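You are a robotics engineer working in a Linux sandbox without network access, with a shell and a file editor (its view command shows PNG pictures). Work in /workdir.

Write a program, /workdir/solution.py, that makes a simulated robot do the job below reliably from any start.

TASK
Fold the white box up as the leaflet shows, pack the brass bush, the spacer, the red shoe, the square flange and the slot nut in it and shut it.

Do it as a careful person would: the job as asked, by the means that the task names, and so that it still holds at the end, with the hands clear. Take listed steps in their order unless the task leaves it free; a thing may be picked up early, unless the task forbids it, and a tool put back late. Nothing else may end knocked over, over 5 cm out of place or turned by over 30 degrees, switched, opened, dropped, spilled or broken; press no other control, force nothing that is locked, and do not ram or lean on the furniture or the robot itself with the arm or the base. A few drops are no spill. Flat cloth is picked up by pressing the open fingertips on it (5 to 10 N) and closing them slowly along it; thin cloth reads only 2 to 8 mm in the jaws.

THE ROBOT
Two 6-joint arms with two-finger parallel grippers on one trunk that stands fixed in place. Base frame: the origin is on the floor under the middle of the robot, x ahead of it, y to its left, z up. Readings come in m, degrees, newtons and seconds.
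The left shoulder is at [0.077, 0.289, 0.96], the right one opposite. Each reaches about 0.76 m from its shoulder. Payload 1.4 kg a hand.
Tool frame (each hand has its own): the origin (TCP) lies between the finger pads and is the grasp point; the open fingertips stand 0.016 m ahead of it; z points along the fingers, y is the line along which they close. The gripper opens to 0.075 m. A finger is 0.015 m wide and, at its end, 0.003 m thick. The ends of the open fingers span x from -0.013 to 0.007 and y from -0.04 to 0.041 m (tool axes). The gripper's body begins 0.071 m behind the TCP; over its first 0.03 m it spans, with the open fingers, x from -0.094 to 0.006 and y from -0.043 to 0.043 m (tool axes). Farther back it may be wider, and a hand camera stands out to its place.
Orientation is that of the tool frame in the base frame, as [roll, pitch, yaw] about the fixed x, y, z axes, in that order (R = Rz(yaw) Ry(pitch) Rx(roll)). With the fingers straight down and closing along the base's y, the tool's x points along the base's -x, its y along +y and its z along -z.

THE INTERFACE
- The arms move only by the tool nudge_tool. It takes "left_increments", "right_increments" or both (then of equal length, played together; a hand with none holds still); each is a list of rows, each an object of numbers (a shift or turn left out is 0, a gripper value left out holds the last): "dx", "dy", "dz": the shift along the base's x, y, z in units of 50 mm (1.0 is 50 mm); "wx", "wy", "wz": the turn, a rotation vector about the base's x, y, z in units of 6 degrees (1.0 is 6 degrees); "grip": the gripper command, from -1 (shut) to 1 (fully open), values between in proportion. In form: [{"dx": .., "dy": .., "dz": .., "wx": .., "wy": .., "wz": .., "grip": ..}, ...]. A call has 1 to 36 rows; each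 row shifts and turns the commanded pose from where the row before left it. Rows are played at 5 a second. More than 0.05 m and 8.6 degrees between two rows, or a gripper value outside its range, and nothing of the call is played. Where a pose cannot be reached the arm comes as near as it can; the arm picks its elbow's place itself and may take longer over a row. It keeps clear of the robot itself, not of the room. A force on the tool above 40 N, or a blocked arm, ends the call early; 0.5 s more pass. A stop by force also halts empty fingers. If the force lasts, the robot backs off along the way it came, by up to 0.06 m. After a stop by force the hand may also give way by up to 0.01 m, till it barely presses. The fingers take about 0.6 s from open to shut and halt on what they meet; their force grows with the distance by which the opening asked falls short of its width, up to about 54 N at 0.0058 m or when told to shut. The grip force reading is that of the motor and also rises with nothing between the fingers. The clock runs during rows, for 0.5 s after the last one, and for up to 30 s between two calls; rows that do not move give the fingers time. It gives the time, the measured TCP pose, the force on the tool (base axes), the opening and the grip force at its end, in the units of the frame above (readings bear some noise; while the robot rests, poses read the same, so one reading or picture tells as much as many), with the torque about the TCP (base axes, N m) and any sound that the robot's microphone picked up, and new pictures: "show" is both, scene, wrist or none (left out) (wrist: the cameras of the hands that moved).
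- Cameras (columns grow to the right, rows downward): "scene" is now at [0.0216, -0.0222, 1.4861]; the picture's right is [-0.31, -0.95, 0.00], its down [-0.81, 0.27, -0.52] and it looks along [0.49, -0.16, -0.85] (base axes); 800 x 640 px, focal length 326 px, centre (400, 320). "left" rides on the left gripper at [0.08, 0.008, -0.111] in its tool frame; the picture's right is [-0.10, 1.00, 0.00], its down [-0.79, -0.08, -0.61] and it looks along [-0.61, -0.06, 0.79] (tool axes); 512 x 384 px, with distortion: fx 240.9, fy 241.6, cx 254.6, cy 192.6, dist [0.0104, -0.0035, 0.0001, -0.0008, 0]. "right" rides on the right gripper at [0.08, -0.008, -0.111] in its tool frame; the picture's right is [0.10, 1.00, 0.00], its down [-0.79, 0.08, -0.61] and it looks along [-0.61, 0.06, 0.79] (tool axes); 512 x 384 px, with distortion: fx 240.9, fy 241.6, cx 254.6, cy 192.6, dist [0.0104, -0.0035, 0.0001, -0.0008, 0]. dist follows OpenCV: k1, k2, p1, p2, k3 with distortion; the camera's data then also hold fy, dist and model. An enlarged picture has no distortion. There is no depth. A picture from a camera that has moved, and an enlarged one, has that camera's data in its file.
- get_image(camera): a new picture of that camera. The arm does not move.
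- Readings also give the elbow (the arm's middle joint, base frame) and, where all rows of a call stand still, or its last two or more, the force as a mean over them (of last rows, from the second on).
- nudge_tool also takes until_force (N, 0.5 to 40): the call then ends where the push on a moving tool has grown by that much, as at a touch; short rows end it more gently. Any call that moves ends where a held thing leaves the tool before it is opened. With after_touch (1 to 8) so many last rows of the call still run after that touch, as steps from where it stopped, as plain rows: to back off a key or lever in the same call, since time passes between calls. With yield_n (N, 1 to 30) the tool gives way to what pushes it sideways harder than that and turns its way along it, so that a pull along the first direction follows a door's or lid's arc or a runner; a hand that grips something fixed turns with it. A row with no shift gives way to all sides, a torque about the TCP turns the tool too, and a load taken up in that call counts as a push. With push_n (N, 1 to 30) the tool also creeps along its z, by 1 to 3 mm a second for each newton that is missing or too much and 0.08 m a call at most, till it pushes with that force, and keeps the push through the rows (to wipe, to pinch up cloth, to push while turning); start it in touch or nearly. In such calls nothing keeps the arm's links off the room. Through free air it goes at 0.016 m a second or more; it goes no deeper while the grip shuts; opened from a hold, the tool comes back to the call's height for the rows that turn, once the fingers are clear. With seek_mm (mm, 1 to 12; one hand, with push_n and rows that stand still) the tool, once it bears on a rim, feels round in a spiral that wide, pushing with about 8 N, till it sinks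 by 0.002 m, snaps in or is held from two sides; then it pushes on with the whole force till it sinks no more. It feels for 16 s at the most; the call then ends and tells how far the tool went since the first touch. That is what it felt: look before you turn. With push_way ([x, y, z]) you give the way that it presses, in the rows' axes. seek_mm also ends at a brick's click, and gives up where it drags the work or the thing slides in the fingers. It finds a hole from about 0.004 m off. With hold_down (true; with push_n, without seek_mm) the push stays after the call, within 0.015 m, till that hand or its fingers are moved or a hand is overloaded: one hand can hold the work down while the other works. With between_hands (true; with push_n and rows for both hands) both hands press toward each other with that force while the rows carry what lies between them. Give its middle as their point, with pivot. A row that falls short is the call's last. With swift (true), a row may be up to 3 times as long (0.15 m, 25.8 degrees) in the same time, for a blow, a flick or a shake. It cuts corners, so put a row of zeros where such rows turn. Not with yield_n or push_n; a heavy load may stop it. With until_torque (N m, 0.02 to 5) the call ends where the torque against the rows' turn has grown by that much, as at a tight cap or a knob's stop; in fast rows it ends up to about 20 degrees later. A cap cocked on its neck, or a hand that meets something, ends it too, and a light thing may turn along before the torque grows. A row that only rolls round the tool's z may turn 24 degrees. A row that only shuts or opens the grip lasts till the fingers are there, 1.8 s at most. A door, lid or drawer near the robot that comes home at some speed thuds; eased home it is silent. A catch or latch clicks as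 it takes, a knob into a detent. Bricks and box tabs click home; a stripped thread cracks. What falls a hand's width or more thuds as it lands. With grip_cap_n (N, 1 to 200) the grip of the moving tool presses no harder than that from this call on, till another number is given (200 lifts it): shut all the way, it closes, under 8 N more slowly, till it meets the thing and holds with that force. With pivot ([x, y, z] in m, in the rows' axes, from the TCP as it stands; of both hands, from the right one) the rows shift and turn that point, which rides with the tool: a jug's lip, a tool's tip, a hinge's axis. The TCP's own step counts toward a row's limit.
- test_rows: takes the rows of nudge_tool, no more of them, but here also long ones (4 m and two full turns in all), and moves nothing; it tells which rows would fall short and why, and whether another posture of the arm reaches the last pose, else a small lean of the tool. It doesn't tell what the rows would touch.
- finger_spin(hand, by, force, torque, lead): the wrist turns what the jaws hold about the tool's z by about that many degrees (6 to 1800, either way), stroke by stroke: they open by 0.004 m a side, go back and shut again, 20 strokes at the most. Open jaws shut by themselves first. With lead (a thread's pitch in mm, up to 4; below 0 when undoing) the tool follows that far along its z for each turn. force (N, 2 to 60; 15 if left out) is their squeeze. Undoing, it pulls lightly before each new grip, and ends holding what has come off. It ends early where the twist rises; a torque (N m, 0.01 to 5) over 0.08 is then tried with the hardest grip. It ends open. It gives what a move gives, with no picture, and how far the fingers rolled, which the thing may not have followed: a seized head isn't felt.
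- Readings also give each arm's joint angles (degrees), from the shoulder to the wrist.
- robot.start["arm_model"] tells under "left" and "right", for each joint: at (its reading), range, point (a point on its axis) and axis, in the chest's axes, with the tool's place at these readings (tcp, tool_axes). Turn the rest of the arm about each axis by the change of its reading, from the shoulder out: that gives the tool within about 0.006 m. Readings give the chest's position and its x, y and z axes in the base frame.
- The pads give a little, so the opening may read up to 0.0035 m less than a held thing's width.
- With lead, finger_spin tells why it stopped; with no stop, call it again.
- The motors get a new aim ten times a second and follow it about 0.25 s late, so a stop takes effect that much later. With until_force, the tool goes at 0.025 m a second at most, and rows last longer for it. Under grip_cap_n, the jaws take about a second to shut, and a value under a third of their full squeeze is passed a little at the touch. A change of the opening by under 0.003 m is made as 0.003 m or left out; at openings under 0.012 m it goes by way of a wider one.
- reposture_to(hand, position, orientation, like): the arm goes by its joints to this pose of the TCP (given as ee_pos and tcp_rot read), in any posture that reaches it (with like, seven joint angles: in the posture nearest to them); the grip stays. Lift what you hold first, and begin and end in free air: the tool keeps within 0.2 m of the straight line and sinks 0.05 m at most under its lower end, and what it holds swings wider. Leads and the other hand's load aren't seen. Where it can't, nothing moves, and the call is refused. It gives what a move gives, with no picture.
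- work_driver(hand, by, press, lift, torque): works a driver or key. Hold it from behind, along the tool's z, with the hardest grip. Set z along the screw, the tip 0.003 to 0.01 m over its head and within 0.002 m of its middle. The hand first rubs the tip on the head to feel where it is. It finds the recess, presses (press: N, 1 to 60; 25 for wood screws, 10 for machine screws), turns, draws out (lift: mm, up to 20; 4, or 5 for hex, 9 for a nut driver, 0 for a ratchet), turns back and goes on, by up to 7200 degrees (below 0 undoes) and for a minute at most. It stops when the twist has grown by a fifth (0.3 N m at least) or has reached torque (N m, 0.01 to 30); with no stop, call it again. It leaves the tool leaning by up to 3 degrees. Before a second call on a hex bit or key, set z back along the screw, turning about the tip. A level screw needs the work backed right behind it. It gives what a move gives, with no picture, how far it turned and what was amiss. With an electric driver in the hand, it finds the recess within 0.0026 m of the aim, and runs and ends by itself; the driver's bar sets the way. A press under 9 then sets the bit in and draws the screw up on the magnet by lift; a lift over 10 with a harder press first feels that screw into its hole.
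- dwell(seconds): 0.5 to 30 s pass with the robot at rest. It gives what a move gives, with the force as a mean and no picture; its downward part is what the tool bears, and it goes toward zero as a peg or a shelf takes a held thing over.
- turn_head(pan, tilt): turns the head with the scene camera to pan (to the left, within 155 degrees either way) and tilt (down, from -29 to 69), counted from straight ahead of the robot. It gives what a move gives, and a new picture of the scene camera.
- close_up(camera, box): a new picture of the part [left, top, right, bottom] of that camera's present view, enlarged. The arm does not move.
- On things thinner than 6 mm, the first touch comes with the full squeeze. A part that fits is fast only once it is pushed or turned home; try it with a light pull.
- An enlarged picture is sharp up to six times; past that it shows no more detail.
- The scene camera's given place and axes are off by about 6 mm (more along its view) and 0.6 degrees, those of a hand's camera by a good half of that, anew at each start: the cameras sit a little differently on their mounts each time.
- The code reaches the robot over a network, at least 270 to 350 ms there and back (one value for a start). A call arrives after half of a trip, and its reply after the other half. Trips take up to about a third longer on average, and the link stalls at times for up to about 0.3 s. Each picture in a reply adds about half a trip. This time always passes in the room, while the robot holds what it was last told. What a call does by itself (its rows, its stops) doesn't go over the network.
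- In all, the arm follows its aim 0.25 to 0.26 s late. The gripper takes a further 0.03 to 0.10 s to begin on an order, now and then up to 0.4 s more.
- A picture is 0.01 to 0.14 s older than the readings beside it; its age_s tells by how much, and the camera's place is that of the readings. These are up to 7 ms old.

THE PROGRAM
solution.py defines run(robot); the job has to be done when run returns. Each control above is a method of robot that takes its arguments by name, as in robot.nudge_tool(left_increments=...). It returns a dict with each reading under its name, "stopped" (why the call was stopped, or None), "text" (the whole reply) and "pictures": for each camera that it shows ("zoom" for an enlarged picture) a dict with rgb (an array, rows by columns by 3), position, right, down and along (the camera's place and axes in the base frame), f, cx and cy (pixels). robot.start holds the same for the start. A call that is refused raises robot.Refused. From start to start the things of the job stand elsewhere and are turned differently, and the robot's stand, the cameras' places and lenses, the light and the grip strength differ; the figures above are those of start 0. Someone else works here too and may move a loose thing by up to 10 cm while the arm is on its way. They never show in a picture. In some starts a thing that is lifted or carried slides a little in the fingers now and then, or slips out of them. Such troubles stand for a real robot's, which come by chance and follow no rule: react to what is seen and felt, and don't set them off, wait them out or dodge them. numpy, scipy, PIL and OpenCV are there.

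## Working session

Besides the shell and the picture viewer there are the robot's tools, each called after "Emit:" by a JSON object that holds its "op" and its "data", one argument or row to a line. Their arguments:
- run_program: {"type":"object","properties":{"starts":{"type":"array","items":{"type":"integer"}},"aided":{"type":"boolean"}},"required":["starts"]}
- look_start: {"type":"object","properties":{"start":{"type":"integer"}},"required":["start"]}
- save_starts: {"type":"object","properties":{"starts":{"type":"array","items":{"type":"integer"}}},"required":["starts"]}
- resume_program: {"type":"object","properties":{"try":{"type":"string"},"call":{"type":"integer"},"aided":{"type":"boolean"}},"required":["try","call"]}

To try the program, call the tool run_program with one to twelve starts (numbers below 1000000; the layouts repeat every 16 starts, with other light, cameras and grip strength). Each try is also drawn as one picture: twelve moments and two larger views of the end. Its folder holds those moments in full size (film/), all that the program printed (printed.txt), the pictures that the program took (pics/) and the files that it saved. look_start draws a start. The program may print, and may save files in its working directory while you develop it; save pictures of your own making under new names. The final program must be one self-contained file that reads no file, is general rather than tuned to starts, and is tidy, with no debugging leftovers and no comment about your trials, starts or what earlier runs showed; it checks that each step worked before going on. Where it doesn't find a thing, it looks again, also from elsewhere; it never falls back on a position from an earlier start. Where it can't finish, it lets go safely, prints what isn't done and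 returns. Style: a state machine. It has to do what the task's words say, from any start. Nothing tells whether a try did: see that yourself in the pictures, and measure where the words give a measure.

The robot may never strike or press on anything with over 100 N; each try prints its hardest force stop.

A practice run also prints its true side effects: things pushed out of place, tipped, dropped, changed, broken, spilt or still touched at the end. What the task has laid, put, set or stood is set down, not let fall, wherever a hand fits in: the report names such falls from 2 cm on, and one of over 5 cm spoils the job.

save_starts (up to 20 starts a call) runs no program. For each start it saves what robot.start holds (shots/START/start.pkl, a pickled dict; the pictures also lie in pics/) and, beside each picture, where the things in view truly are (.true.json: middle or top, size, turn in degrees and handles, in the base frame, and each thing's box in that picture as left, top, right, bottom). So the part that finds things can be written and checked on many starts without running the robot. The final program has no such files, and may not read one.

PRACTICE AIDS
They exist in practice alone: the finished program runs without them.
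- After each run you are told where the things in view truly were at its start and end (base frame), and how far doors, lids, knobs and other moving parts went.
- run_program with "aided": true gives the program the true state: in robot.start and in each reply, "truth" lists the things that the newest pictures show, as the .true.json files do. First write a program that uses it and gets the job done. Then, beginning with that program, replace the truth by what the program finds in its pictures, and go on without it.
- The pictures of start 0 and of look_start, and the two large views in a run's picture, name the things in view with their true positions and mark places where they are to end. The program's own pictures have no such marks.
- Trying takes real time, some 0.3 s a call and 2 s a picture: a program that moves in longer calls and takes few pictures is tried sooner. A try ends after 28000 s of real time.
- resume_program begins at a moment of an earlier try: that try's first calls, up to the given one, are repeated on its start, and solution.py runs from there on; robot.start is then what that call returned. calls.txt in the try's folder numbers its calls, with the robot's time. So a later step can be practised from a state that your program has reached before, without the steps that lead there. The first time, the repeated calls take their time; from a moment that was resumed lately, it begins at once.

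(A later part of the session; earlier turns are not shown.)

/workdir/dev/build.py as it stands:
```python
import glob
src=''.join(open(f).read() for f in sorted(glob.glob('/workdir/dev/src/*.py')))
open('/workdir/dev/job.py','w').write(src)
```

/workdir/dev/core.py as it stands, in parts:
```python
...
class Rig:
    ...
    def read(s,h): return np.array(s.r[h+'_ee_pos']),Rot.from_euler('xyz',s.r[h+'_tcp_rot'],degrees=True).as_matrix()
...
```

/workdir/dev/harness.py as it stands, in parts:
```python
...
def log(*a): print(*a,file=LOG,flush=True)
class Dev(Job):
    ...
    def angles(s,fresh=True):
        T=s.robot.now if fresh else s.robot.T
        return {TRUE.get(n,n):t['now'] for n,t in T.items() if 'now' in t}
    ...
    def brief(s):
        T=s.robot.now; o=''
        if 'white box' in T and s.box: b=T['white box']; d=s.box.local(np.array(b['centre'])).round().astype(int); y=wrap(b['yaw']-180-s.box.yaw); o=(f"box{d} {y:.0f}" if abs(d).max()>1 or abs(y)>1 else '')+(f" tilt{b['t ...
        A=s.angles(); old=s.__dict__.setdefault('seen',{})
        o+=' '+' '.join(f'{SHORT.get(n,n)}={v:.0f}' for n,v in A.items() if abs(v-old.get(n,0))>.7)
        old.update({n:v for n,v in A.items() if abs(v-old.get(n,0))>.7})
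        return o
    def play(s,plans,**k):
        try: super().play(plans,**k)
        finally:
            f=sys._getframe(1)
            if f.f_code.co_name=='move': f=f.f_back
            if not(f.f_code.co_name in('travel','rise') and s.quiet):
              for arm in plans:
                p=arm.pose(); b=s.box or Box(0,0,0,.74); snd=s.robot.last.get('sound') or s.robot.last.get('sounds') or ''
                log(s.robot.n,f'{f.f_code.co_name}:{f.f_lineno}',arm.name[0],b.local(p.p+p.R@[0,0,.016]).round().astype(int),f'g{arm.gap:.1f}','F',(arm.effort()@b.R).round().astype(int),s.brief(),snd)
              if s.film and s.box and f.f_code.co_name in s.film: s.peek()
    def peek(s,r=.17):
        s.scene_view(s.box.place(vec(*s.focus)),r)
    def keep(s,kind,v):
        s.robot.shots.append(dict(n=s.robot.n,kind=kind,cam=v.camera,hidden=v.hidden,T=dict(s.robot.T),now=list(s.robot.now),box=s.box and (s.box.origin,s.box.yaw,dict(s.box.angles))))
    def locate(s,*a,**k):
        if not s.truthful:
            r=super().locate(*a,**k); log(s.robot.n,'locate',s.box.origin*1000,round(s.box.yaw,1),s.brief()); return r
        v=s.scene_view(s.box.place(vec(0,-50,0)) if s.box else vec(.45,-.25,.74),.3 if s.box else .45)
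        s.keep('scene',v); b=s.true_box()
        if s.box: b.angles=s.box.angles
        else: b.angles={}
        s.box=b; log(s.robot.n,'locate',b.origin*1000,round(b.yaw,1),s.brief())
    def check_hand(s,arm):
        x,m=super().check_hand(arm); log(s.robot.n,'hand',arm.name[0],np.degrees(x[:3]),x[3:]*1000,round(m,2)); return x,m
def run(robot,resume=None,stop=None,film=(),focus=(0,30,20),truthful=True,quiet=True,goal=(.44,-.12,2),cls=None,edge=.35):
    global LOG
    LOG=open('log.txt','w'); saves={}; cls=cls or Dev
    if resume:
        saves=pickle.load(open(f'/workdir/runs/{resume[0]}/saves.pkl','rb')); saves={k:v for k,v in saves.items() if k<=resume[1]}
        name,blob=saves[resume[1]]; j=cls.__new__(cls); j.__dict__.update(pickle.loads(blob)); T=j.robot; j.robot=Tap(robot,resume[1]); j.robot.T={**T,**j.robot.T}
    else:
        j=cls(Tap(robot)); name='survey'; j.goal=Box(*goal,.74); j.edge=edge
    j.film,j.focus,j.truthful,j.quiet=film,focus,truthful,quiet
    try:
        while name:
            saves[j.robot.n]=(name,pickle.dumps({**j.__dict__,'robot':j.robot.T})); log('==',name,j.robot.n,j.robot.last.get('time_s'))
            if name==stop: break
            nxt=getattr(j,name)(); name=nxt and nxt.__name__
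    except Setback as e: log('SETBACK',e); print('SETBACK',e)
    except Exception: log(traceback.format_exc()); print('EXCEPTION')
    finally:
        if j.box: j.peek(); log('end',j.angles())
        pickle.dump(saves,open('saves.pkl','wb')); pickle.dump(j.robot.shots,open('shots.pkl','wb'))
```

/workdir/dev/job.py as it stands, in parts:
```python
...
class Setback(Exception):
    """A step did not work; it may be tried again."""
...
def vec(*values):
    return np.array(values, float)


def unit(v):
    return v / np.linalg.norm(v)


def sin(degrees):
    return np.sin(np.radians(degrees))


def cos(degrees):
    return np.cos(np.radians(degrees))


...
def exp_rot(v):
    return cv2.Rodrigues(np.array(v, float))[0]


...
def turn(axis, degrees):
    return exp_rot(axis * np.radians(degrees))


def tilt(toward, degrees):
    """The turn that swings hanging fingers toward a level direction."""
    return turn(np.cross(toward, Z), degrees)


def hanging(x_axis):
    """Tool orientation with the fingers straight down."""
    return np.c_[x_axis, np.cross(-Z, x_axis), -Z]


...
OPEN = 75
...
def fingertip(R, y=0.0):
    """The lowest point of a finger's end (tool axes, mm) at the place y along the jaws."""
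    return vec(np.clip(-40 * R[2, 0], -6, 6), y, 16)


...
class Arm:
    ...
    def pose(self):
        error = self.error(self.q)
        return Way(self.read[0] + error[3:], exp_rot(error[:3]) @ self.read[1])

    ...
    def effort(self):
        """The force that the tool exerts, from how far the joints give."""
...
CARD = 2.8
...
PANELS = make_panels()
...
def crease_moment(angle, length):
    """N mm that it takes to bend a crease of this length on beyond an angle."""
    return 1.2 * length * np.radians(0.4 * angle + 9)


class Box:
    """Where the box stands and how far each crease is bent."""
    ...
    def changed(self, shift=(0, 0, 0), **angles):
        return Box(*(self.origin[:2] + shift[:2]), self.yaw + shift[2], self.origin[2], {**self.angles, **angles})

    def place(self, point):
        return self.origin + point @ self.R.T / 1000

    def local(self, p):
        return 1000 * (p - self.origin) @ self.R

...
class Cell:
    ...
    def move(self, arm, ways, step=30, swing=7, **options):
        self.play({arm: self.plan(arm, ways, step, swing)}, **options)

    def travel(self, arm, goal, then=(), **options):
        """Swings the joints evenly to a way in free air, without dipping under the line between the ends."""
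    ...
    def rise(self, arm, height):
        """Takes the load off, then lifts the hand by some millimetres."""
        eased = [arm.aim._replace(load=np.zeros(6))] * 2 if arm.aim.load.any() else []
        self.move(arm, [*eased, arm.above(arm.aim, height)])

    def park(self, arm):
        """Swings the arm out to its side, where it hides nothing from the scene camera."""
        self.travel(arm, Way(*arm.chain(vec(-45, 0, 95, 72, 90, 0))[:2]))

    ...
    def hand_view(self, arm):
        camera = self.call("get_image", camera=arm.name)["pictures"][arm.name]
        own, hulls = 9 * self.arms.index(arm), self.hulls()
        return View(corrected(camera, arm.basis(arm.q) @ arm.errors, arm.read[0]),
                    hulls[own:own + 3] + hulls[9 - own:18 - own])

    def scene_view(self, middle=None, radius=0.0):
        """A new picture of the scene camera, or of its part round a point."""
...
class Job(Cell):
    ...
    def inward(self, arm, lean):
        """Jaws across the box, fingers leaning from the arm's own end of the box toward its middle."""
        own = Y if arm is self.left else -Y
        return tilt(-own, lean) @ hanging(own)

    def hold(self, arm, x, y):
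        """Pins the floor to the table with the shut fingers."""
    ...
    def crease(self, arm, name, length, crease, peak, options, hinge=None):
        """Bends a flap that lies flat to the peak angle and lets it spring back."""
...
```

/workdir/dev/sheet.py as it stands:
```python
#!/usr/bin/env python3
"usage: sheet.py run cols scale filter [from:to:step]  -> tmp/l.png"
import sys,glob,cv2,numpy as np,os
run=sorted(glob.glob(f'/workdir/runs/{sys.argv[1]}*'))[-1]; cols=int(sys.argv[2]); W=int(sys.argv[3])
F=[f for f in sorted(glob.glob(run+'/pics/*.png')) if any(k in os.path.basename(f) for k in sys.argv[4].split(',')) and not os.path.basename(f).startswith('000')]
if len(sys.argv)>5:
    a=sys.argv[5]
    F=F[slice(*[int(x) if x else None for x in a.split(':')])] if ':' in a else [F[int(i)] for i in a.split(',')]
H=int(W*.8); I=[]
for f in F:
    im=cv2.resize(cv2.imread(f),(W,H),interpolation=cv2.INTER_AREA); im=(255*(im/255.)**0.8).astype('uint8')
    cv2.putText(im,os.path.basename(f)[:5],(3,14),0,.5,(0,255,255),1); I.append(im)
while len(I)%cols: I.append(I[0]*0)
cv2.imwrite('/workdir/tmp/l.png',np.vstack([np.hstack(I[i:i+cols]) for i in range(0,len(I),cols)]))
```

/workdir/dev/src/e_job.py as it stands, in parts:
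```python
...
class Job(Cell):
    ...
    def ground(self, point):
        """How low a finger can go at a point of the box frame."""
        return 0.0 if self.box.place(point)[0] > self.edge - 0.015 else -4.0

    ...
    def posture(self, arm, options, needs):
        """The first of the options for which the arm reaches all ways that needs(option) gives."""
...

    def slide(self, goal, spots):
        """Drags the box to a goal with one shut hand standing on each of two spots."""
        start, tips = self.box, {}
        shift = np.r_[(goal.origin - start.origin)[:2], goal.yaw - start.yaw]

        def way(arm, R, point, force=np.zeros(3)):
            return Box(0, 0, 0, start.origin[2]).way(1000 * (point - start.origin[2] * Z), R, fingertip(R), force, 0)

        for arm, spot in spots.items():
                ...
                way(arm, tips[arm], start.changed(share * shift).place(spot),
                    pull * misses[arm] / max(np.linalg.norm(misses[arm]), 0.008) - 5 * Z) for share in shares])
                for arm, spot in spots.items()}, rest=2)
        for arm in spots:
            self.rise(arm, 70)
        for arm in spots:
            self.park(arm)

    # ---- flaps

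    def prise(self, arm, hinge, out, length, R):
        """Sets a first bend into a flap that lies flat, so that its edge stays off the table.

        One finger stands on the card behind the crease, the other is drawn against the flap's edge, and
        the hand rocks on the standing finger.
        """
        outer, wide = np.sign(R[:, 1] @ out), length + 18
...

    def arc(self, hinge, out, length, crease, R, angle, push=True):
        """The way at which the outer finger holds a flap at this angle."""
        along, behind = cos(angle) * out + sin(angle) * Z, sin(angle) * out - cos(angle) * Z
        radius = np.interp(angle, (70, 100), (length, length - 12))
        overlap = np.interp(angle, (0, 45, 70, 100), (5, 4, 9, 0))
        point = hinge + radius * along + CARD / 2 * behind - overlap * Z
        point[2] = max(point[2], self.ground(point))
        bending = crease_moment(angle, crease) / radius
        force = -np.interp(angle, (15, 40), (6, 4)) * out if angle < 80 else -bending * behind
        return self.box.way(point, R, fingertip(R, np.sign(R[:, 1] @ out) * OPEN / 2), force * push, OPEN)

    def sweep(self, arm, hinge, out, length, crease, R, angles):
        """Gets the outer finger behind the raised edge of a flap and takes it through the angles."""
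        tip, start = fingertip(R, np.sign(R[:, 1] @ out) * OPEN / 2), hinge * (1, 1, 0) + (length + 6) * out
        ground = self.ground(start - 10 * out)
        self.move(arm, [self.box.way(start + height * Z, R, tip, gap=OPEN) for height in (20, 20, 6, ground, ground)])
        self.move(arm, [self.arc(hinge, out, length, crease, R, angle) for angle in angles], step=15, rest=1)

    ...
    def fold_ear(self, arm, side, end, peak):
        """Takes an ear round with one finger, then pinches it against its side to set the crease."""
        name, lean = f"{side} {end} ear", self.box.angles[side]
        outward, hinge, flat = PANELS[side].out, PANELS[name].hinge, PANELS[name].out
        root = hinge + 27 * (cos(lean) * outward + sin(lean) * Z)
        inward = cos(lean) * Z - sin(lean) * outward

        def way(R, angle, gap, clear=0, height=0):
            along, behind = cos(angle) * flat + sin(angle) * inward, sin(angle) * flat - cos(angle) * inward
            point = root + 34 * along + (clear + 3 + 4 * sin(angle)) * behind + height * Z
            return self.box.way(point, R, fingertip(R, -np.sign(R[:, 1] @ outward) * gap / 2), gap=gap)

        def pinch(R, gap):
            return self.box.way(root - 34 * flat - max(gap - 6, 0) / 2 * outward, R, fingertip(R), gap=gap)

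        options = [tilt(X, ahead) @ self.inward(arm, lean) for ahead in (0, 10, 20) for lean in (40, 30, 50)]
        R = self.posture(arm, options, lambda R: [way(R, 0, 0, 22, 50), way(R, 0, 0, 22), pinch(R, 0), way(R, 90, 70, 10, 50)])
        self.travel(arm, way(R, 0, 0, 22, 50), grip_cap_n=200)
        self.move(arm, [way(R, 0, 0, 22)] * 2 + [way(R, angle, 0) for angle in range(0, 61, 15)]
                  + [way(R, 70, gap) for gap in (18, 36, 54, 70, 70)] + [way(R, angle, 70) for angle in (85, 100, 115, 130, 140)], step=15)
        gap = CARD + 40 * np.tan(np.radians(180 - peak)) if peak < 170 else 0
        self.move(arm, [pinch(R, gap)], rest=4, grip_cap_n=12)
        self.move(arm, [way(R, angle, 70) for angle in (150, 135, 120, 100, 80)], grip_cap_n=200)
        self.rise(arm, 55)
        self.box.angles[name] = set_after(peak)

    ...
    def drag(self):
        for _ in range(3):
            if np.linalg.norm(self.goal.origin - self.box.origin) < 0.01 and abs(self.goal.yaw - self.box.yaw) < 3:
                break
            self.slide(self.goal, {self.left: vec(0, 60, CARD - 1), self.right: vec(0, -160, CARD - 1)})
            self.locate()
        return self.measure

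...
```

```bash
cd /workdir && grep -v hand runs/024_start12/log.txt
```

```text
== survey 0 0.0
4 locate [ 477. -137.  740.] -15.0  
== drag 11 27.6
13 slide:647 l [-3 56  1] g0.0 F [ 1  0 -5]   
15 slide:647 r [  -7 -156    2] g0.4 F [ 1  0 -4]   
16 slide:658 l [-81  52   1] g0.0 F [-8  0  0] box[-34   7   1] 7  
16 slide:658 r [ -25 -145    1] g0.4 F [-3  2 -4] box[-34   7   1] 7  
17 slide:658 l [-80  52   2] g0.0 F [-2  0 -2] box[-34   7   1] 7  
17 slide:658 r [  -1 -151    7] g0.4 F [ 1  0 -3] box[-34   7   1] 7  
18 slide:658 l [-81  52   2] g0.0 F [-3  0 -2] box[-35   8   1] 7  
18 slide:658 r [ -27 -150   -1] g0.0 F [-9  3 -3] box[-35   8   1] 7  
19 slide:658 l [-81  53   2] g0.0 F [-1  0 -3] box[-35   8   1] 7  
19 slide:658 r [  26 -130   14] g0.4 F [0 0 0] box[-35   8   1] 7  
24 locate [ 445. -120.  740.] -8.0 box[0 0 2] 0 
26 slide:647 l [-3 58  3] g0.0 F [ 1 -1 -5]   
28 slide:647 r [  -7 -156    2] g0.4 F [ 1  0 -5]   
29 slide:658 l [-40  47   2] g0.0 F [-6  0 -2] box[-25  -7   1] 3  
29 slide:658 r [   2 -156    3] g0.4 F [ 0  0 -1] box[-25  -7   1] 3  
34 locate [ 419. -123.  740.] -5.0  
36 slide:647 l [-2 56  3] g0.0 F [ 1 -1 -6]   
38 slide:647 r [  -7 -155    2] g0.4 F [ 1  0 -5]   
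39 slide:658 l [-9 55  1] g0.0 F [-7  1 -1] box[-2  0  1] 0  
39 slide:658 r [  34 -146    8] g0.4 F [ 1  0 -2] box[-2  0  1] 0  
40 slide:658 l [-9 56  2] g0.0 F [-4  2 -1] box[-4  0  1] 0  
40 slide:658 r [   5 -151    0] g0.0 F [-6 -2 -3] box[-4  0  1] 0  
41 slide:658 l [-11  55   2] g0.0 F [-4  1 -2] box[-5  0  1] 0  
41 slide:658 r [  52 -146   13] g0.4 F [ 2  0 -5] box[-5  0  1] 0  
42 slide:658 l [-11  57   2] g0.0 F [-2  1 -3] box[-7  0  1] -1  
42 slide:658 r [   5 -151   -2] g0.0 F [-11  -1   0] box[-7  0  1] -1  
47 locate [ 412. -122.  740.] -6.0 box[0 0 2] 0 
== measure 47 141.5
== fold_sides 72 200.3
74 hold:612 l [-4 57  0] g0.0 F [  0   0 -17]   
76 prise:685 r [110 -34  -2] g68.0 F [  3   0 -20]   
77 prise:687 r [107 -34  -2] g57.6 F [  2   0 -20]   
78 prise:691 r [ 95 -34   6] g51.2 F [-7 -2 -8]  far=34 
79 prise:693 r [105 -37  29] g67.6 F [-3  2  4]  far=12 
80 sweep:713 r [107 -30  11] g74.4 F [ 0  1 -6]   
81 sweep:714 r [ 22 -32  35] g74.8 F [-4  0  0]  far=133 
82 crease:729 r [ 84 -31  46] g74.4 F [ 0  1 -3]  far=69 
85 prise:685 r [-119  -37   -3] g67.2 F [ -4   0 -13]   
86 prise:687 r [-113  -37   -1] g55.6 F [ -4   1 -18]   
87 prise:691 r [-103  -33   13] g47.2 F [  2   0 -14]  near=34 
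88 prise:693 r [-109  -33   32] g67.2 F [2 1 1]  near=9 
89 sweep:713 r [-104  -28    4] g75.2 F [ 1  1 -7]   
90 sweep:714 r [-10 -28  41] g75.2 F [ 0  0 -1] box[ 2 -2  1] 1 near=13 
91 crease:729 r [-81 -29  44] g75.2 F [-1  0  2] box[ 2 -2  1] 1  
== fold_front_ears 93 258.9
94 locate [ 414. -124.  740.] -4.7  
96 hold:612 r [ -4 -43   2] g0.0 F [  0  -1 -16]   
98 fold_ear:752 l [106  53  42] g69.6 F [ 0 -1 -1]  fF=124 far=62 
100 fold_ear:755 l [88 41 32] g42.8 F [ 0 -1 -1]  fF=137 far=66 
102 fold_ear:756 l [101  89  41] g70.4 F [0 0 1]  fF=79 far=62 
106 fold_ear:752 l [-106   52   39] g70.4 F [0 0 0]   
108 fold_ear:755 l [-86  40  31] g49.2 F [ 0  0 -1]   
110 fold_ear:756 l [-100   88   40] g70.4 F [-1  1  3]   
== crease_inner 112 292.9
end {'back': 0.2, 'near front ear': 0.0, 'far': 62.3, 'far back ear': 0.1, 'near': 12.5, 'near back ear': 0.3, 'front': 0.0, 'top': -0.0, 'far front ear': 76.3}
```

```bash
cd /workdir/dev && python - <<'E'
h=open('harness.py').read()
old=h[h.index('    def play(s,plans'):h.index('    def peek(')]
new='''    def play(s,plans,**k):
        f=sys._getframe(1)
        if f.f_code.co_name=='move': f=f.f_back
        name=f.f_code.co_name; n=s.fine.get(name)
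        def show():
            for arm in plans:
                p=arm.pose(); b=s.box or Box(0,0,0,.74); snd=' '.join(f'{k}:{v}' for k,v in s.robot.last.items() if 'sound' in k or 'hear' in k)
                tips=sorted([b.local(p.p+p.R@fingertip(p.R,y*arm.gap/2)/1000).round().astype(int) for y in((-1,1) if arm.gap>8 else (0,))],key=lambda t:t[2])
                log(s.robot.n,f'{name}:{f.f_lineno}',arm.name[0],*tips,f'g{arm.gap:.1f}','F',(arm.effort()@b.R).round().astype(int),s.brief(),snd)
            if s.film and s.box and name in s.film: s.peek()
        if n and len(plans)==1:
            (arm,(rows,command,aim)),=plans.items()
            while len(rows)>n:
                p,R=arm.command
                for row in rows[:n]:
                    d=np.array([row.get(x,0) for x in('dx','dy','dz','wx','wy','wz')]); p,R=p+d[:3]*.05,exp_rot(np.radians(d[3:]*6))@R
                try: super().play({arm:(rows[:n],(p,R),aim)},**{**k,'rest':0})
                finally: show()
                rows=rows[n:]
            plans={arm:(rows,command,aim)}
        try: super().play(plans,**k)
        finally:
            if not(name in('travel','rise') and s.quiet): show()
'''
h=h.replace(old,new).replace("edge=.35):","edge=.35,fine={}):").replace("j.film,j.focus,","j.fine=fine; j.film,j.focus,")
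open('harness.py','w').write(h)
E
cat > ../solution.py <<'E'
import sys; sys.path.insert(0,'/workdir/dev')
import harness
def run(robot): harness.run(robot,resume=('024_start12',72),stop='fold_front_ears',fine={'sweep':2})
E
grep -il "sound\|click\|thud" ../runs/*/printed.txt ../runs/*/calls.txt | head
```

```text
(no output)
```

Emit:
{"op": "resume_program", "data": {
  "try": "024_start12",
  "call": 72,
  "aided": true
}}

```text
start 12: the program ran to its end; ended at 277 s after 42 calls; force stops 0; side effects: none; picture: runs/025_start12/film.png
truly, at the start (base frame, m): white box middle [0.477, -0.137, 0.741], turned 165.0 degrees; brass bush middle [0.665, 0.299, 0.75], turned 50.0 degrees; white box inside top [0.476, -0.139, 0.743], turned 165.0 degrees; spacer middle [0.622, 0.19, 0.748], turned -124.0 degrees; red shoe middle [0.548, 0.212, 0.749], turned 56.0 degrees; square flange middle [0.462, 0.211, 0.748], turned -67.0 degrees; slot nut middle [0.403, 0.3, 0.75], turned 87.0 degrees; white box right side middle [0.369, -0.108, 0.741], turned to -0.0 degrees (shut 90.0, open 0.0); white box right front ear middle [0.397, -0.004, 0.741], turned to -0.0 degrees (shut 90.0, open 0.0); white box right back ear middle [0.342, -0.21, 0.741], turned to 0.0 degrees (shut 90.0, open 0.0); white box front wall middle [0.504, -0.034, 0.741], turned to -0.0 degrees (shut 90.0, open 0.0); white box back wall middle [0.449, -0.24, 0.741], turned to -0.0 degrees (shut 90.0, open 0.0); white box wall top middle [0.512, -0.007, 0.741], turned to -0.0 degrees (shut 90.0, open 0.0); white box inner wall middle [0.519, 0.019, 0.741], turned to -0.0 degrees (shut 90.0, open 0.0); white box right lid wing middle [0.325, -0.314, 0.741], turned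 to 0.0 degrees (shut 90.0, open 0.0); black collet nut middle [0.439, 0.459, 0.752], turned 0.0 degrees
truly, at the end (base frame, m): white box middle [0.414, -0.124, 0.741], turned 175.0 degrees; brass bush middle [0.665, 0.299, 0.75], turned 50.0 degrees; white box inside top [0.413, -0.126, 0.743], turned 175.0 degrees; spacer middle [0.622, 0.19, 0.748], turned -124.0 degrees; red shoe middle [0.548, 0.212, 0.749], turned 56.0 degrees; square flange middle [0.462, 0.211, 0.748], turned -67.0 degrees; slot nut middle [0.403, 0.3, 0.75], turned 87.0 degrees; white box front wall middle [0.423, -0.018, 0.742], turned to 0.2 degrees (shut 90.0, open 0.0); white box wall top middle [0.426, 0.01, 0.742], turned to -0.0 degrees (shut 90.0, open 0.0); white box right side middle [0.304, -0.114, 0.748], turned to 14.5 degrees (shut 90.0, open 0.0); white box left front ear middle [0.519, -0.026, 0.764], turned to 0.0 degrees (shut 90.0, open 0.0); white box inner wall middle [0.428, 0.037, 0.742], turned to -0.0 degrees (shut 90.0, open 0.0); white box right back ear middle [0.294, -0.219, 0.748], turned to 0.3 degrees (shut 90.0, open 0.0); white box left side middle [0.509, -0.133, 0.764], turned to 67.4 degrees (shut 90.0, open 0.0); white box right front ear middle [0.314, -0.007, 0.748], turned to 0.0 degrees (shut 90.0, open 0.0); white box back wall middle [0.404, -0.23, 0.742], turned to 0.0 degrees (shut 90.0, open 0.0)
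truly, parts that move: white box right side turns from 90 (shut) to 0 (open) degrees: -0 at the start, -0 to 41 on the way, 14.5 at the end; white box right front ear turns from 90 (shut) to 0 (open) degrees: -0 at the start, -0 to -0 on the way, 0 at the end; white box right back ear turns from 90 (shut) to 0 (open) degrees: 0 at the start, 0 to 0.3 on the way, 0.3 at the end; white box front wall turns from 90 (shut) to 0 (open) degrees: -0 at the start, -0 to 0.2 on the way, 0.2 at the end; white box back wall turns from 90 (shut) to 0 (open) degrees: -0 at the start, -0.1 to 0.2 on the way, 0 at the end; white box wall top turns from 90 (shut) to 0 (open) degrees: -0 at the start, -0 to -0 on the way, -0 at the end; white box inner wall turns from 90 (shut) to 0 (open) degrees: -0 at the start, -0 to -0 on the way, -0 at the end; white box right lid wing turns from 90 (shut) to 0 (open) degrees: 0 at the start, 0 to 0 on the way, 0 at the end
```

```bash
cd /workdir && grep -v hand runs/025_start12/log.txt
```

```text
== fold_sides 72 200.6
74 hold:612 l [-4 61 -4] g0.0 F [  0   1 -15]   
76 prise:685 r [144 -39  -5] [ 76 -39  -2] g68.4 F [  3   0 -20]   
77 prise:687 r [136 -38  -5] [ 77 -39  -3] g58.8 F [  3   0 -19]   
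78 prise:691 r [ 74 -39  -7] [119 -39  15] g50.0 F [-8 -2 -6]  far=34 
79 prise:693 r [ 77 -42  12] [136 -42  44] g67.2 F [-5  2  6]  far=12 
80 sweep:713 r [ 64 -51  13] [136 -49  33] g75.2 F [-1  5  4]   
81 sweep:713 r [ 68 -40  24] [143 -39  30] g75.2 F [ 0  2 -1]   
82 sweep:713 r [144 -34  22] [ 69 -34  32] g75.2 F [ 0  0 -2]   
83 sweep:713 r [144 -34   8] [ 69 -34  18] g75.2 F [ 0  0 -2]   
84 sweep:713 r [143 -35   2] [ 68 -35  12] g75.2 F [ 0  0 -1]   
85 sweep:714 r [132 -34  -2] [ 58 -34  10] g75.2 F [-6  0  0]  far=8 
86 sweep:714 r [130 -34  10] [ 55 -34  22] g75.2 F [-5 -1  4]  far=22 
87 sweep:714 r [119 -36  27] [ 44 -35  39] g75.2 F [-4  0  5] box[-1  0  2] 0 far=45 
88 sweep:714 r [106 -36  36] [ 32 -35  47] g75.2 F [-5  0  2]  far=63 
89 sweep:714 r [ 90 -36  39] [ 15 -36  49] g75.2 F [-5  0  0]  far=83 
90 sweep:714 r [ 71 -36  35] [ -3 -35  45] g75.2 F [-5  0 -3]  far=111 
91 sweep:714 r [ 60 -36  29] [-14 -36  41] g75.2 F [-4  0 -2]  far=130 
92 crease:729 r [121 -36  38] [ 46 -36  49] g75.2 F [ 0  1 -2]  far=68 
95 prise:685 r [-153  -41   -5] [-86 -42  -4] g66.8 F [ -4   0 -17]   
96 prise:687 r [-142  -41   -5] [-87 -42  -4] g55.2 F [ -4   0 -15]   
97 prise:691 r [-84 -39   0] [-126  -39   23] g47.2 F [  3   0 -13]  near=33 
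98 prise:693 r [-81 -40  14] [-140  -38   47] g67.6 F [2 1 2]  near=9 
99 sweep:713 r [-73 -43  15] [-144  -41   38] g74.8 F [1 2 0]   
100 sweep:713 r [-67 -35  23] [-142  -35   29] g74.4 F [ 0  0 -1]   
101 sweep:713 r [-140  -34   21] [-67 -34  31] g74.4 F [ 0  0 -3]   
102 sweep:713 r [-140  -34    7] [-66 -34  18] g74.4 F [ 1  1 -5]   
103 sweep:713 r [-140  -34   -2] [-66 -34   9] g74.4 F [  2   2 -11]   
104 sweep:714 r [-131  -34   -3] [-57 -34   8] g75.2 F [ 7  1 -5]  near=8 
105 sweep:714 r [-127  -34   13] [-53 -34  25] g75.2 F [ 3 -1  6]  near=28 
106 sweep:714 r [-120  -37   31] [-45 -37  41] g75.2 F [3 0 3] box[ 1 -2  2] 1 near=41 
107 sweep:714 r [-84 -29  42] [-12 -30  58] g74.4 F [ 2  1 -6] box[ 2 -2  1] 1 near=14 
108 sweep:714 r [-65 -29  42] [  8 -29  57] g74.4 F [ 0  0 -3] box[ 2 -2  1] 1  
109 sweep:714 r [-50 -32  36] [ 22 -32  52] g74.4 F [-1  0  1] box[ 2 -2  1] 1  
110 sweep:714 r [-45 -34  31] [ 28 -34  47] g74.4 F [-1  0  1] box[ 2 -2  1] 1  
111 crease:729 r [-118  -35   38] [-44 -34  48] g74.4 F [0 0 1] box[ 2 -2  1] 1  
== fold_front_ears 113 276.1
end {'front': 0.2, 'top': -0.0, 'near': 14.5, 'far front ear': 0.0, 'inner': -0.0, 'near back ear': 0.3, 'far': 67.4, 'near front ear': 0.0, 'back': 0.0}
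```

```bash
cd /workdir/dev && python - <<'E'
s=open('src/e_job.py').read()
old=s[s.index('    def slide('):s.index('    # ---- flaps')]
new='''    def slide(self, goal):
        """Drags the blank toward a goal with the open fingertips; it turns with them only while it slides."""
        arm, start, push = self.right, self.box, 12
        shift = np.r_[(goal.origin - start.origin)[:2], goal.yaw - start.yaw]
        spot, detour = vec(0, -20, CARD - 1), np.clip(0.0028 * abs(shift[2]) - np.linalg.norm(shift[:2]) / 2, 0, 0.05)
        path = [start.changed(share * shift - detour * (1 - abs(2 * share - 1)) * Y) for share in np.linspace(0, 1, 13)]

        def way(box, R, height=0, force=np.zeros(3)):
            return box.way(spot + height * Z, R, fingertip(R), force @ box.R, OPEN)

        options = [turn(Z, yaw) @ tilt(X, 12) @ hanging(-X) for yaw in (0, 25, -25)]
        R = self.posture(arm, options, lambda R: [way(box, R, height) for box in path[::6] for height in (0, 70)])
        self.travel(arm, way(start, R, 70))
        self.move(arm, [way(start, R, 12), way(start, R, 0, -3 * Z), way(start, R, 0, -push * Z)]
                  + [way(box, R, 0, push * (0.8 * unit(box.origin - before.origin) - Z))
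                     for before, box in zip(path, path[1:])], step=12, rest=1)
        self.move(arm, [way(goal, R, 0, -push * Z)])
        self.rise(arm, 70)
        self.park(arm)

'''
s=s.replace(old,new)
s=s.replace("self.slide(self.goal, {self.left: vec(0, 60, CARD - 1), self.right: vec(0, -160, CARD - 1)})","self.slide(self.goal)")
s=s.replace("< 0.01 and abs(self.goal.yaw - self.box.yaw) < 3","< 0.012 and abs(self.goal.yaw - self.box.yaw) < 4")
old=s[s.index('    def arc('):s.index('    def sweep(')]
new='''    def arc(self, hinge, out, length, crease, R, angle, push=True):
        """The way at which the outer finger holds a flap at this angle: first by its edge, then by its back."""
        along, behind = cos(angle) * out + sin(angle) * Z, sin(angle) * out - cos(angle) * Z
        if angle < 90:
            point = hinge + length * along + CARD / 2 * behind
            point[2] = np.clip(point[2] - 9, self.ground(point), 0.62 * length)
            force = -np.interp(angle, (15, 45), (5, 3)) * out
        else:
            radius = min(0.62 * length / sin(angle), length - 11)
            point, force = hinge + radius * along + CARD / 2 * behind, -crease_moment(angle, crease) / radius * behind
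        return self.box.way(point, R, fingertip(R, np.sign(R[:, 1] @ out) * OPEN / 2), force * push, OPEN)

'''
s=s.replace(old,new)
s=s.replace("self.move(arm, [pinch(R, gap)], rest=4, grip_cap_n=12)","self.move(arm, [pinch(R, gap)], rest=4)")
open('src/e_job.py','w').write(s)
E
cat > ../solution.py <<'E'
import sys; sys.path.insert(0,'/workdir/dev')
import harness
def run(robot): harness.run(robot,goal=(.415,-.12,2),stop='roll_front',film=('fold_ear',))
E
```

```text
(no output)
```

Emit:
{"op": "run_program", "data": {
  "starts": [12],
  "aided": true
}}

```text
start 12: the program ran to its end; ended at 260 s after 105 calls; force stops 0; side effects: sample box is still touched; picture: runs/026_start12/film.png
truly, at the start (base frame, m): white box middle [0.477, -0.137, 0.741], turned 165.0 degrees; brass bush middle [0.665, 0.299, 0.75], turned 50.0 degrees; white box inside top [0.476, -0.139, 0.743], turned 165.0 degrees; spacer middle [0.622, 0.19, 0.748], turned -124.0 degrees; red shoe middle [0.548, 0.212, 0.749], turned 56.0 degrees; square flange middle [0.462, 0.211, 0.748], turned -67.0 degrees; slot nut middle [0.403, 0.3, 0.75], turned 87.0 degrees; white box right side middle [0.369, -0.108, 0.741], turned to -0.0 degrees (shut 90.0, open 0.0); white box right front ear middle [0.397, -0.004, 0.741], turned to -0.0 degrees (shut 90.0, open 0.0); white box right back ear middle [0.342, -0.21, 0.741], turned to 0.0 degrees (shut 90.0, open 0.0); white box front wall middle [0.504, -0.034, 0.741], turned to -0.0 degrees (shut 90.0, open 0.0); white box back wall middle [0.449, -0.24, 0.741], turned to -0.0 degrees (shut 90.0, open 0.0); white box wall top middle [0.512, -0.007, 0.741], turned to -0.0 degrees (shut 90.0, open 0.0); white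 box inner wall middle [0.519, 0.019, 0.741], turned to -0.0 degrees (shut 90.0, open 0.0); white box right lid wing middle [0.325, -0.314, 0.741], turned to 0.0 degrees (shut 90.0, open 0.0); black collet nut middle [0.439, 0.459, 0.752], turned 0.0 degrees
truly, at the end (base frame, m): white box middle [0.421, -0.113, 0.741], turned 173.0 degrees; brass bush middle [0.665, 0.299, 0.75], turned 50.0 degrees; white box inside top [0.42, -0.115, 0.743], turned 173.0 degrees; spacer middle [0.622, 0.19, 0.748], turned -124.0 degrees; red shoe middle [0.548, 0.212, 0.749], turned 56.0 degrees; square flange middle [0.462, 0.211, 0.748], turned -67.0 degrees; slot nut middle [0.403, 0.3, 0.75], turned 87.0 degrees; white box back wall middle [0.408, -0.218, 0.741], turned to 0.1 degrees (shut 90.0, open 0.0); white box inner wall middle [0.437, 0.025, 0.766], turned to 83.0 degrees (shut 90.0, open 0.0); white box front wall middle [0.433, -0.007, 0.742], turned to 0.1 degrees (shut 90.0, open 0.0); white box wall top middle [0.436, 0.02, 0.742], turned to 2.7 degrees (shut 90.0, open 0.0); white box left front ear middle [0.502, -0.042, 0.777], turned to 86.3 degrees (shut 90.0, open 0.0); white box left side middle [0.518, -0.125, 0.763], turned to 60.8 degrees (shut 90.0, open 0.0); white box left back ear middle [0.506, -0.229, 0.763], turned to 0.2 degrees (shut 90.0, open 0.0); white box right side middle [0.311, -0.1, 0.746], turned to 11.6 degrees (shut 90.0, open 0.0); white box right back ear middle [0.298, -0.205, 0.747], turned to 0.4 degrees (shut 90.0, open 0.0)
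truly, parts that move: white box right side turns from 90 (shut) to 0 (open) degrees: -0 at the start, -0 to 32.1 on the way, 11.6 at the end; white box right front ear turns from 90 (shut) to 0 (open) degrees: -0 at the start, -0.1 to -0 on the way, -0.1 at the end; white box right back ear turns from 90 (shut) to 0 (open) degrees: 0 at the start, 0 to 0.4 on the way, 0.4 at the end; white box front wall turns from 90 (shut) to 0 (open) degrees: -0 at the start, -0.2 to 0.2 on the way, 0.1 at the end; white box back wall turns from 90 (shut) to 0 (open) degrees: -0 at the start, -0 to 0.2 on the way, 0.1 at the end; white box wall top turns from 90 (shut) to 0 (open) degrees: -0 at the start, -0 to 14.2 on the way, 2.7 at the end; white box inner wall turns from 90 (shut) to 0 (open) degrees: -0 at the start, -0 to 154.8 on the way, 83 at the end; white box right lid wing turns from 90 (shut) to 0 (open) degrees: 0 at the start, 0 to 0 on the way, -0 at the end
```

```bash
cd /workdir && grep -v hand runs/026_start12/log.txt
```

```text
== survey 0 0.0
4 locate [ 477. -137.  740.] -15.0  
== drag 11 27.8
13 slide:647 r [-58 -56  -1] [-80  16   0] g75.2 F [ -7   4 -11] box[-53   1   1] 5  
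14 slide:650 r [-53 -57   0] [-75  15   0] g75.2 F [  1   0 -10] box[-53   1   1] 5  
17 locate [ 426. -122.  740.] -10.0  
19 slide:647 r [ -8 -49   0] [-22  25   3] g75.2 F [ -1   7 -12] box[-8  7  1] 2  
20 slide:650 r [ -5 -54   0] [-20  19   1] g74.4 F [  1  -1 -10] box[-8  7  1] 2  
23 locate [ 420. -114.  740.] -8.0  
25 slide:647 r [ -2 -53   0] [-13  21   3] g75.2 F [  0   7 -13] box[-3  5  1] 1  
26 slide:650 r [  0 -59   0] [-12  15   2] g74.8 F [  1  -2 -11] box[-3  5  1] 1  
29 locate [ 419. -111.  740.] -7.0  
== measure 29 81.5
== fold_sides 54 140.7
56 hold:612 l [-3 61 -3] g0.0 F [  0   0 -17]   
58 prise:672 r [143 -39  -4] [ 77 -40  -1] g66.4 F [  3   0 -22]   
59 prise:674 r [136 -39  -4] [ 79 -40  -1] g56.8 F [  3   0 -21]   
60 prise:678 r [ 79 -39  -4] [120 -39  17] g45.6 F [-11  -2  -4]  far=32 
61 prise:680 r [ 76 -42  11] [135 -42  43] g67.2 F [-4  2  6]  far=12 
62 sweep:701 r [142 -35   5] [ 68 -35  16] g75.2 F [ 0  1 -7]   
63 sweep:702 r [ 68 -35  31] [ -7 -35  40] g75.2 F [-6  0 -1]  far=118 
64 crease:717 r [120 -36  37] [ 45 -35  47] g75.2 F [ 0  1 -5]  far=61 
67 prise:672 r [-153  -43   -3] [-86 -43  -2] g66.8 F [ -2   2 -28]   
68 prise:674 r [-141  -43   -3] [-87 -44  -2] g53.6 F [ -3   2 -24]   
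69 prise:678 r [-87 -41   2] [-125  -40   23] g44.4 F [  3   0 -14]  near=32 
70 prise:680 r [-81 -40  15] [-140  -39   48] g67.6 F [ 1  1 -1]  near=9 
71 sweep:701 r [-141  -35   -1] [-67 -35   9] g74.4 F [  4   3 -16]   
72 sweep:702 r [-45 -33  35] [ 28 -34  50] g74.4 F [ 2  1 -8] box[ 1 -2  1] 0 near=12 
73 crease:717 r [-121  -35   35] [-47 -35  45] g74.4 F [  3   2 -10] box[ 1 -2  1] 0  
== fold_front_ears 75 199.8
76 locate [ 420. -113.  740.] -6.6  
78 hold:612 r [ -5 -51  -1] g0.0 F [  1   2 -22]   
80 fold_ear:740 l [70 57 37] [140  57  49] g70.4 F [0 0 0]  fF=124 far=56 
82 fold_ear:743 l [89 48 28] [113  48  34] g24.0 F [-3 -1 -1]  fF=159 far=61 
84 fold_ear:744 l [64 91 37] [133  92  49] g69.6 F [0 1 2]  fF=87 far=58 
88 fold_ear:740 l [-141   56   38] [-72  56  38] g69.6 F [ 0 -2 -4]   
90 fold_ear:743 l [-99  44  27] [-75  44  27] g24.0 F [0 1 0]   
92 fold_ear:744 l [-135   91   37] [-65  92  37] g70.4 F [-1  1  3]   
== crease_inner 94 233.3
95 locate [ 420. -113.  740.] -6.6  
97 prise:672 l [ -4 196  -5] [ -4 132  -4] g64.4 F [  0   3 -21]  top=1 
98 prise:674 l [ -5 187  -6] [ -5 133  -5] g54.4 F [  0   3 -18]   
99 prise:678 l [ -3 136   1] [ -3 173  21] g41.6 F [  0  -2 -17]  inner=28 top=5 fF=83 
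100 prise:680 l [  0 128  12] [  0 185  43] g64.4 F [ 0 -1  1]  inner=8 top=0 fF=86 far=61 
101 sweep:701 l [  0 190   1] [  0 116  11] g75.2 F [ 0 -1 -2]   
102 sweep:702 l [  0 102   7] [ 0 28 18] g74.8 F [ 0 -2 -7]  inner=155 top=14 
103 crease:717 l [ -1 149  30] [-1 75 40] g75.2 F [0 0 1]  inner=83 top=3 
== roll_front 104 259.6
end {'back': 0.1, 'inner': 83.0, 'front': 0.1, 'top': 2.7, 'far front ear': 86.3, 'far': 60.8, 'far back ear': 0.2, 'near': 11.6, 'near back ear': 0.4}
```

```bash
cd /workdir/dev && cat > ../solution.py <<'E'
import sys; sys.path.insert(0,'/workdir/dev')
import harness
from harness import *
class T(Dev):
    def fold_sides(s):
        s.hold(s.left,0,55)
        options = [s.inward(s.right, lean) for lean in (20, 30, 38, 45)]
        s.crease(s.right,'near',49.2,157,130,options,PANELS['near'].hinge-35*Y)
    def sweep(s,arm,hinge,out,length,crease,R,angles):
        tip, start = fingertip(R, np.sign(R[:, 1] @ out) * OPEN / 2), hinge * (1, 1, 0) + (length + 6) * out
        s.move(arm, [s.box.way(start + height * Z, R, tip, gap=OPEN) for height in (20, 20, 6, -4, -4)])
        log(s.robot.last['text']); s.hand_view(arm); s.scene_view(s.box.place(vec(-100,-20,20)),.1)
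        s.move(arm, [s.arc(hinge, out, length, crease, R, angle) for angle in angles[:3]], step=15)
        s.hand_view(arm); s.scene_view(s.box.place(vec(-100,-20,20)),.1)
        s.move(arm, [s.arc(hinge, out, length, crease, R, angle) for angle in angles[3:6]], step=15)
        s.hand_view(arm); s.scene_view(s.box.place(vec(-100,-20,20)),.1)
        raise Setback('x')
def run(robot): harness.run(robot,resume=('026_start12',54),cls=T)
E
```

```text
(no output)
```

Emit:
{"op": "resume_program", "data": {
  "try": "026_start12",
  "call": 54,
  "aided": true
}}

```text
start 12: the program ran to its end; ended at 173 s after 17 calls; force stops 0; side effects: sample box is still touched; picture: runs/027_start12/film.png
truly, at the start (base frame, m): white box middle [0.477, -0.137, 0.741], turned 165.0 degrees; brass bush middle [0.665, 0.299, 0.75], turned 50.0 degrees; white box inside top [0.476, -0.139, 0.743], turned 165.0 degrees; spacer middle [0.622, 0.19, 0.748], turned -124.0 degrees; red shoe middle [0.548, 0.212, 0.749], turned 56.0 degrees; square flange middle [0.462, 0.211, 0.748], turned -67.0 degrees; slot nut middle [0.403, 0.3, 0.75], turned 87.0 degrees; white box right side middle [0.369, -0.108, 0.741], turned to -0.0 degrees (shut 90.0, open 0.0); white box right front ear middle [0.397, -0.004, 0.741], turned to -0.0 degrees (shut 90.0, open 0.0); white box right back ear middle [0.342, -0.21, 0.741], turned to 0.0 degrees (shut 90.0, open 0.0); white box front wall middle [0.504, -0.034, 0.741], turned to -0.0 degrees (shut 90.0, open 0.0); white box back wall middle [0.449, -0.24, 0.741], turned to -0.0 degrees (shut 90.0, open 0.0); white box wall top middle [0.512, -0.007, 0.741], turned to -0.0 degrees (shut 90.0, open 0.0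); white box inner wall middle [0.519, 0.019, 0.741], turned to -0.0 degrees (shut 90.0, open 0.0); white box right lid wing middle [0.325, -0.314, 0.741], turned to 0.0 degrees (shut 90.0, open 0.0); black collet nut middle [0.439, 0.459, 0.752], turned 0.0 degrees
truly, at the end (base frame, m): white box middle [0.421, -0.112, 0.741], turned 174.0 degrees; brass bush middle [0.665, 0.299, 0.75], turned 50.0 degrees; white box inside top [0.42, -0.114, 0.743], turned 174.0 degrees; spacer middle [0.622, 0.19, 0.748], turned -124.0 degrees; red shoe middle [0.548, 0.212, 0.749], turned 56.0 degrees; square flange middle [0.462, 0.211, 0.748], turned -67.0 degrees; slot nut middle [0.403, 0.3, 0.75], turned 87.0 degrees; white box front wall middle [0.432, -0.006, 0.742], turned to 0.1 degrees (shut 90.0, open 0.0); white box right side middle [0.311, -0.1, 0.746], turned to 11.4 degrees (shut 90.0, open 0.0); white box wall top middle [0.435, 0.022, 0.742], turned to 0.0 degrees (shut 90.0, open 0.0); white box inner wall middle [0.438, 0.049, 0.742], turned to 0.0 degrees (shut 90.0, open 0.0); white box right back ear middle [0.299, -0.205, 0.747], turned to 0.4 degrees (shut 90.0, open 0.0); white box right front ear middle [0.322, 0.007, 0.746], turned to -0.1 degrees (shut 90.0, open 0.0); white box left front ear middle [0.543, -0.017, 0.742], turned to 0.1 degrees (shut 90.0, open 0.0); white box back wall middle [0.409, -0.218, 0.741], turned to 0.0 degrees (shut 90.0, open 0.0); white box left side middle [0.531, -0.124, 0.742], turned to 0.3 degrees (shut 90.0, open 0.0)
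truly, parts that move: white box right side turns from 90 (shut) to 0 (open) degrees: -0 at the start, -0 to 33.1 on the way, 11.4 at the end; white box right front ear turns from 90 (shut) to 0 (open) degrees: -0 at the start, -0.1 to -0 on the way, -0.1 at the end; white box right back ear turns from 90 (shut) to 0 (open) degrees: 0 at the start, 0 to 0.4 on the way, 0.4 at the end; white box front wall turns from 90 (shut) to 0 (open) degrees: -0 at the start, -0 to 0.2 on the way, 0.1 at the end; white box back wall turns from 90 (shut) to 0 (open) degrees: -0 at the start, -0 to 0.2 on the way, 0 at the end; white box wall top turns from 90 (shut) to 0 (open) degrees: -0 at the start, -0 to -0 on the way, 0 at the end; white box inner wall turns from 90 (shut) to 0 (open) degrees: -0 at the start, -0 to -0 on the way, 0 at the end; white box right lid wing turns from 90 (shut) to 0 (open) degrees: 0 at the start, 0 to 0 on the way, -0 at the end
SETBACK x
```

```bash
cd /workdir && cut -c1-400 runs/027_start12/log.txt | grep -v "^left\|^chest\|^head"; python dev/sheet.py 027 3 520 zoom,right 0,1,2,3,4,5 || cat dev/sheet.py
```

```text
== fold_sides 54 141.0
56 hold:612 l [-3 61 -3] g0.0 F [  0   0 -17]   
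58 prise:672 r [-153  -42   -3] [-86 -43  -2] g66.8 F [ -3   2 -27]   
59 prise:674 r [-140  -43   -4] [-87 -44  -2] g52.8 F [ -3   1 -20]   
60 prise:678 r [-85 -40   1] [-125  -40   23] g45.6 F [  3   0 -14]  near=33 
61 prise:680 r [-82 -39  14] [-140  -38   47] g67.2 F [3 0 3]  near=9 
62 sweep:11 r [-143  -34   -1] [-68 -34  10] g75.2 F [  5   3 -19]   
time_s: 166.0
right_ee_pos: [0.3075, -0.1257, 0.7641]
right_tcp_rot: [-170.6, 20.2, -93.1]
right_ft_force: [-0.7, -0.6, 0.1]
right_torque: [-0.04, 0.01, -0.02]
right_finger_gap: 0.0752
right_grip_force: 0.0
right_joint angles: [36.2, 18.5, 0.0, 140.7, 0.5, 80.8, -47.4]
right_elbow: [0.144, -0.239, 1.2102]
right joints allow a turn about the tool's z of: [180.0, -70.0]
65 sweep:13 r [-129  -33   11] [-54 -33  23] g75.2 F [ 5  1 -6]  near=22 
68 sweep:15 r [-106  -33   32] [-32 -33  46] g75.2 F [ 3  1 -5] box[ 2 -1  1] 1 near=11 
SETBACK x
end {'front': 0.1, 'near': 11.4, 'top': 0.0, 'inner': 0.0, 'near back ear': 0.4, 'near front ear': -0.1, 'far front ear': 0.1, 'back': 0.0, 'far': 0.3}
```

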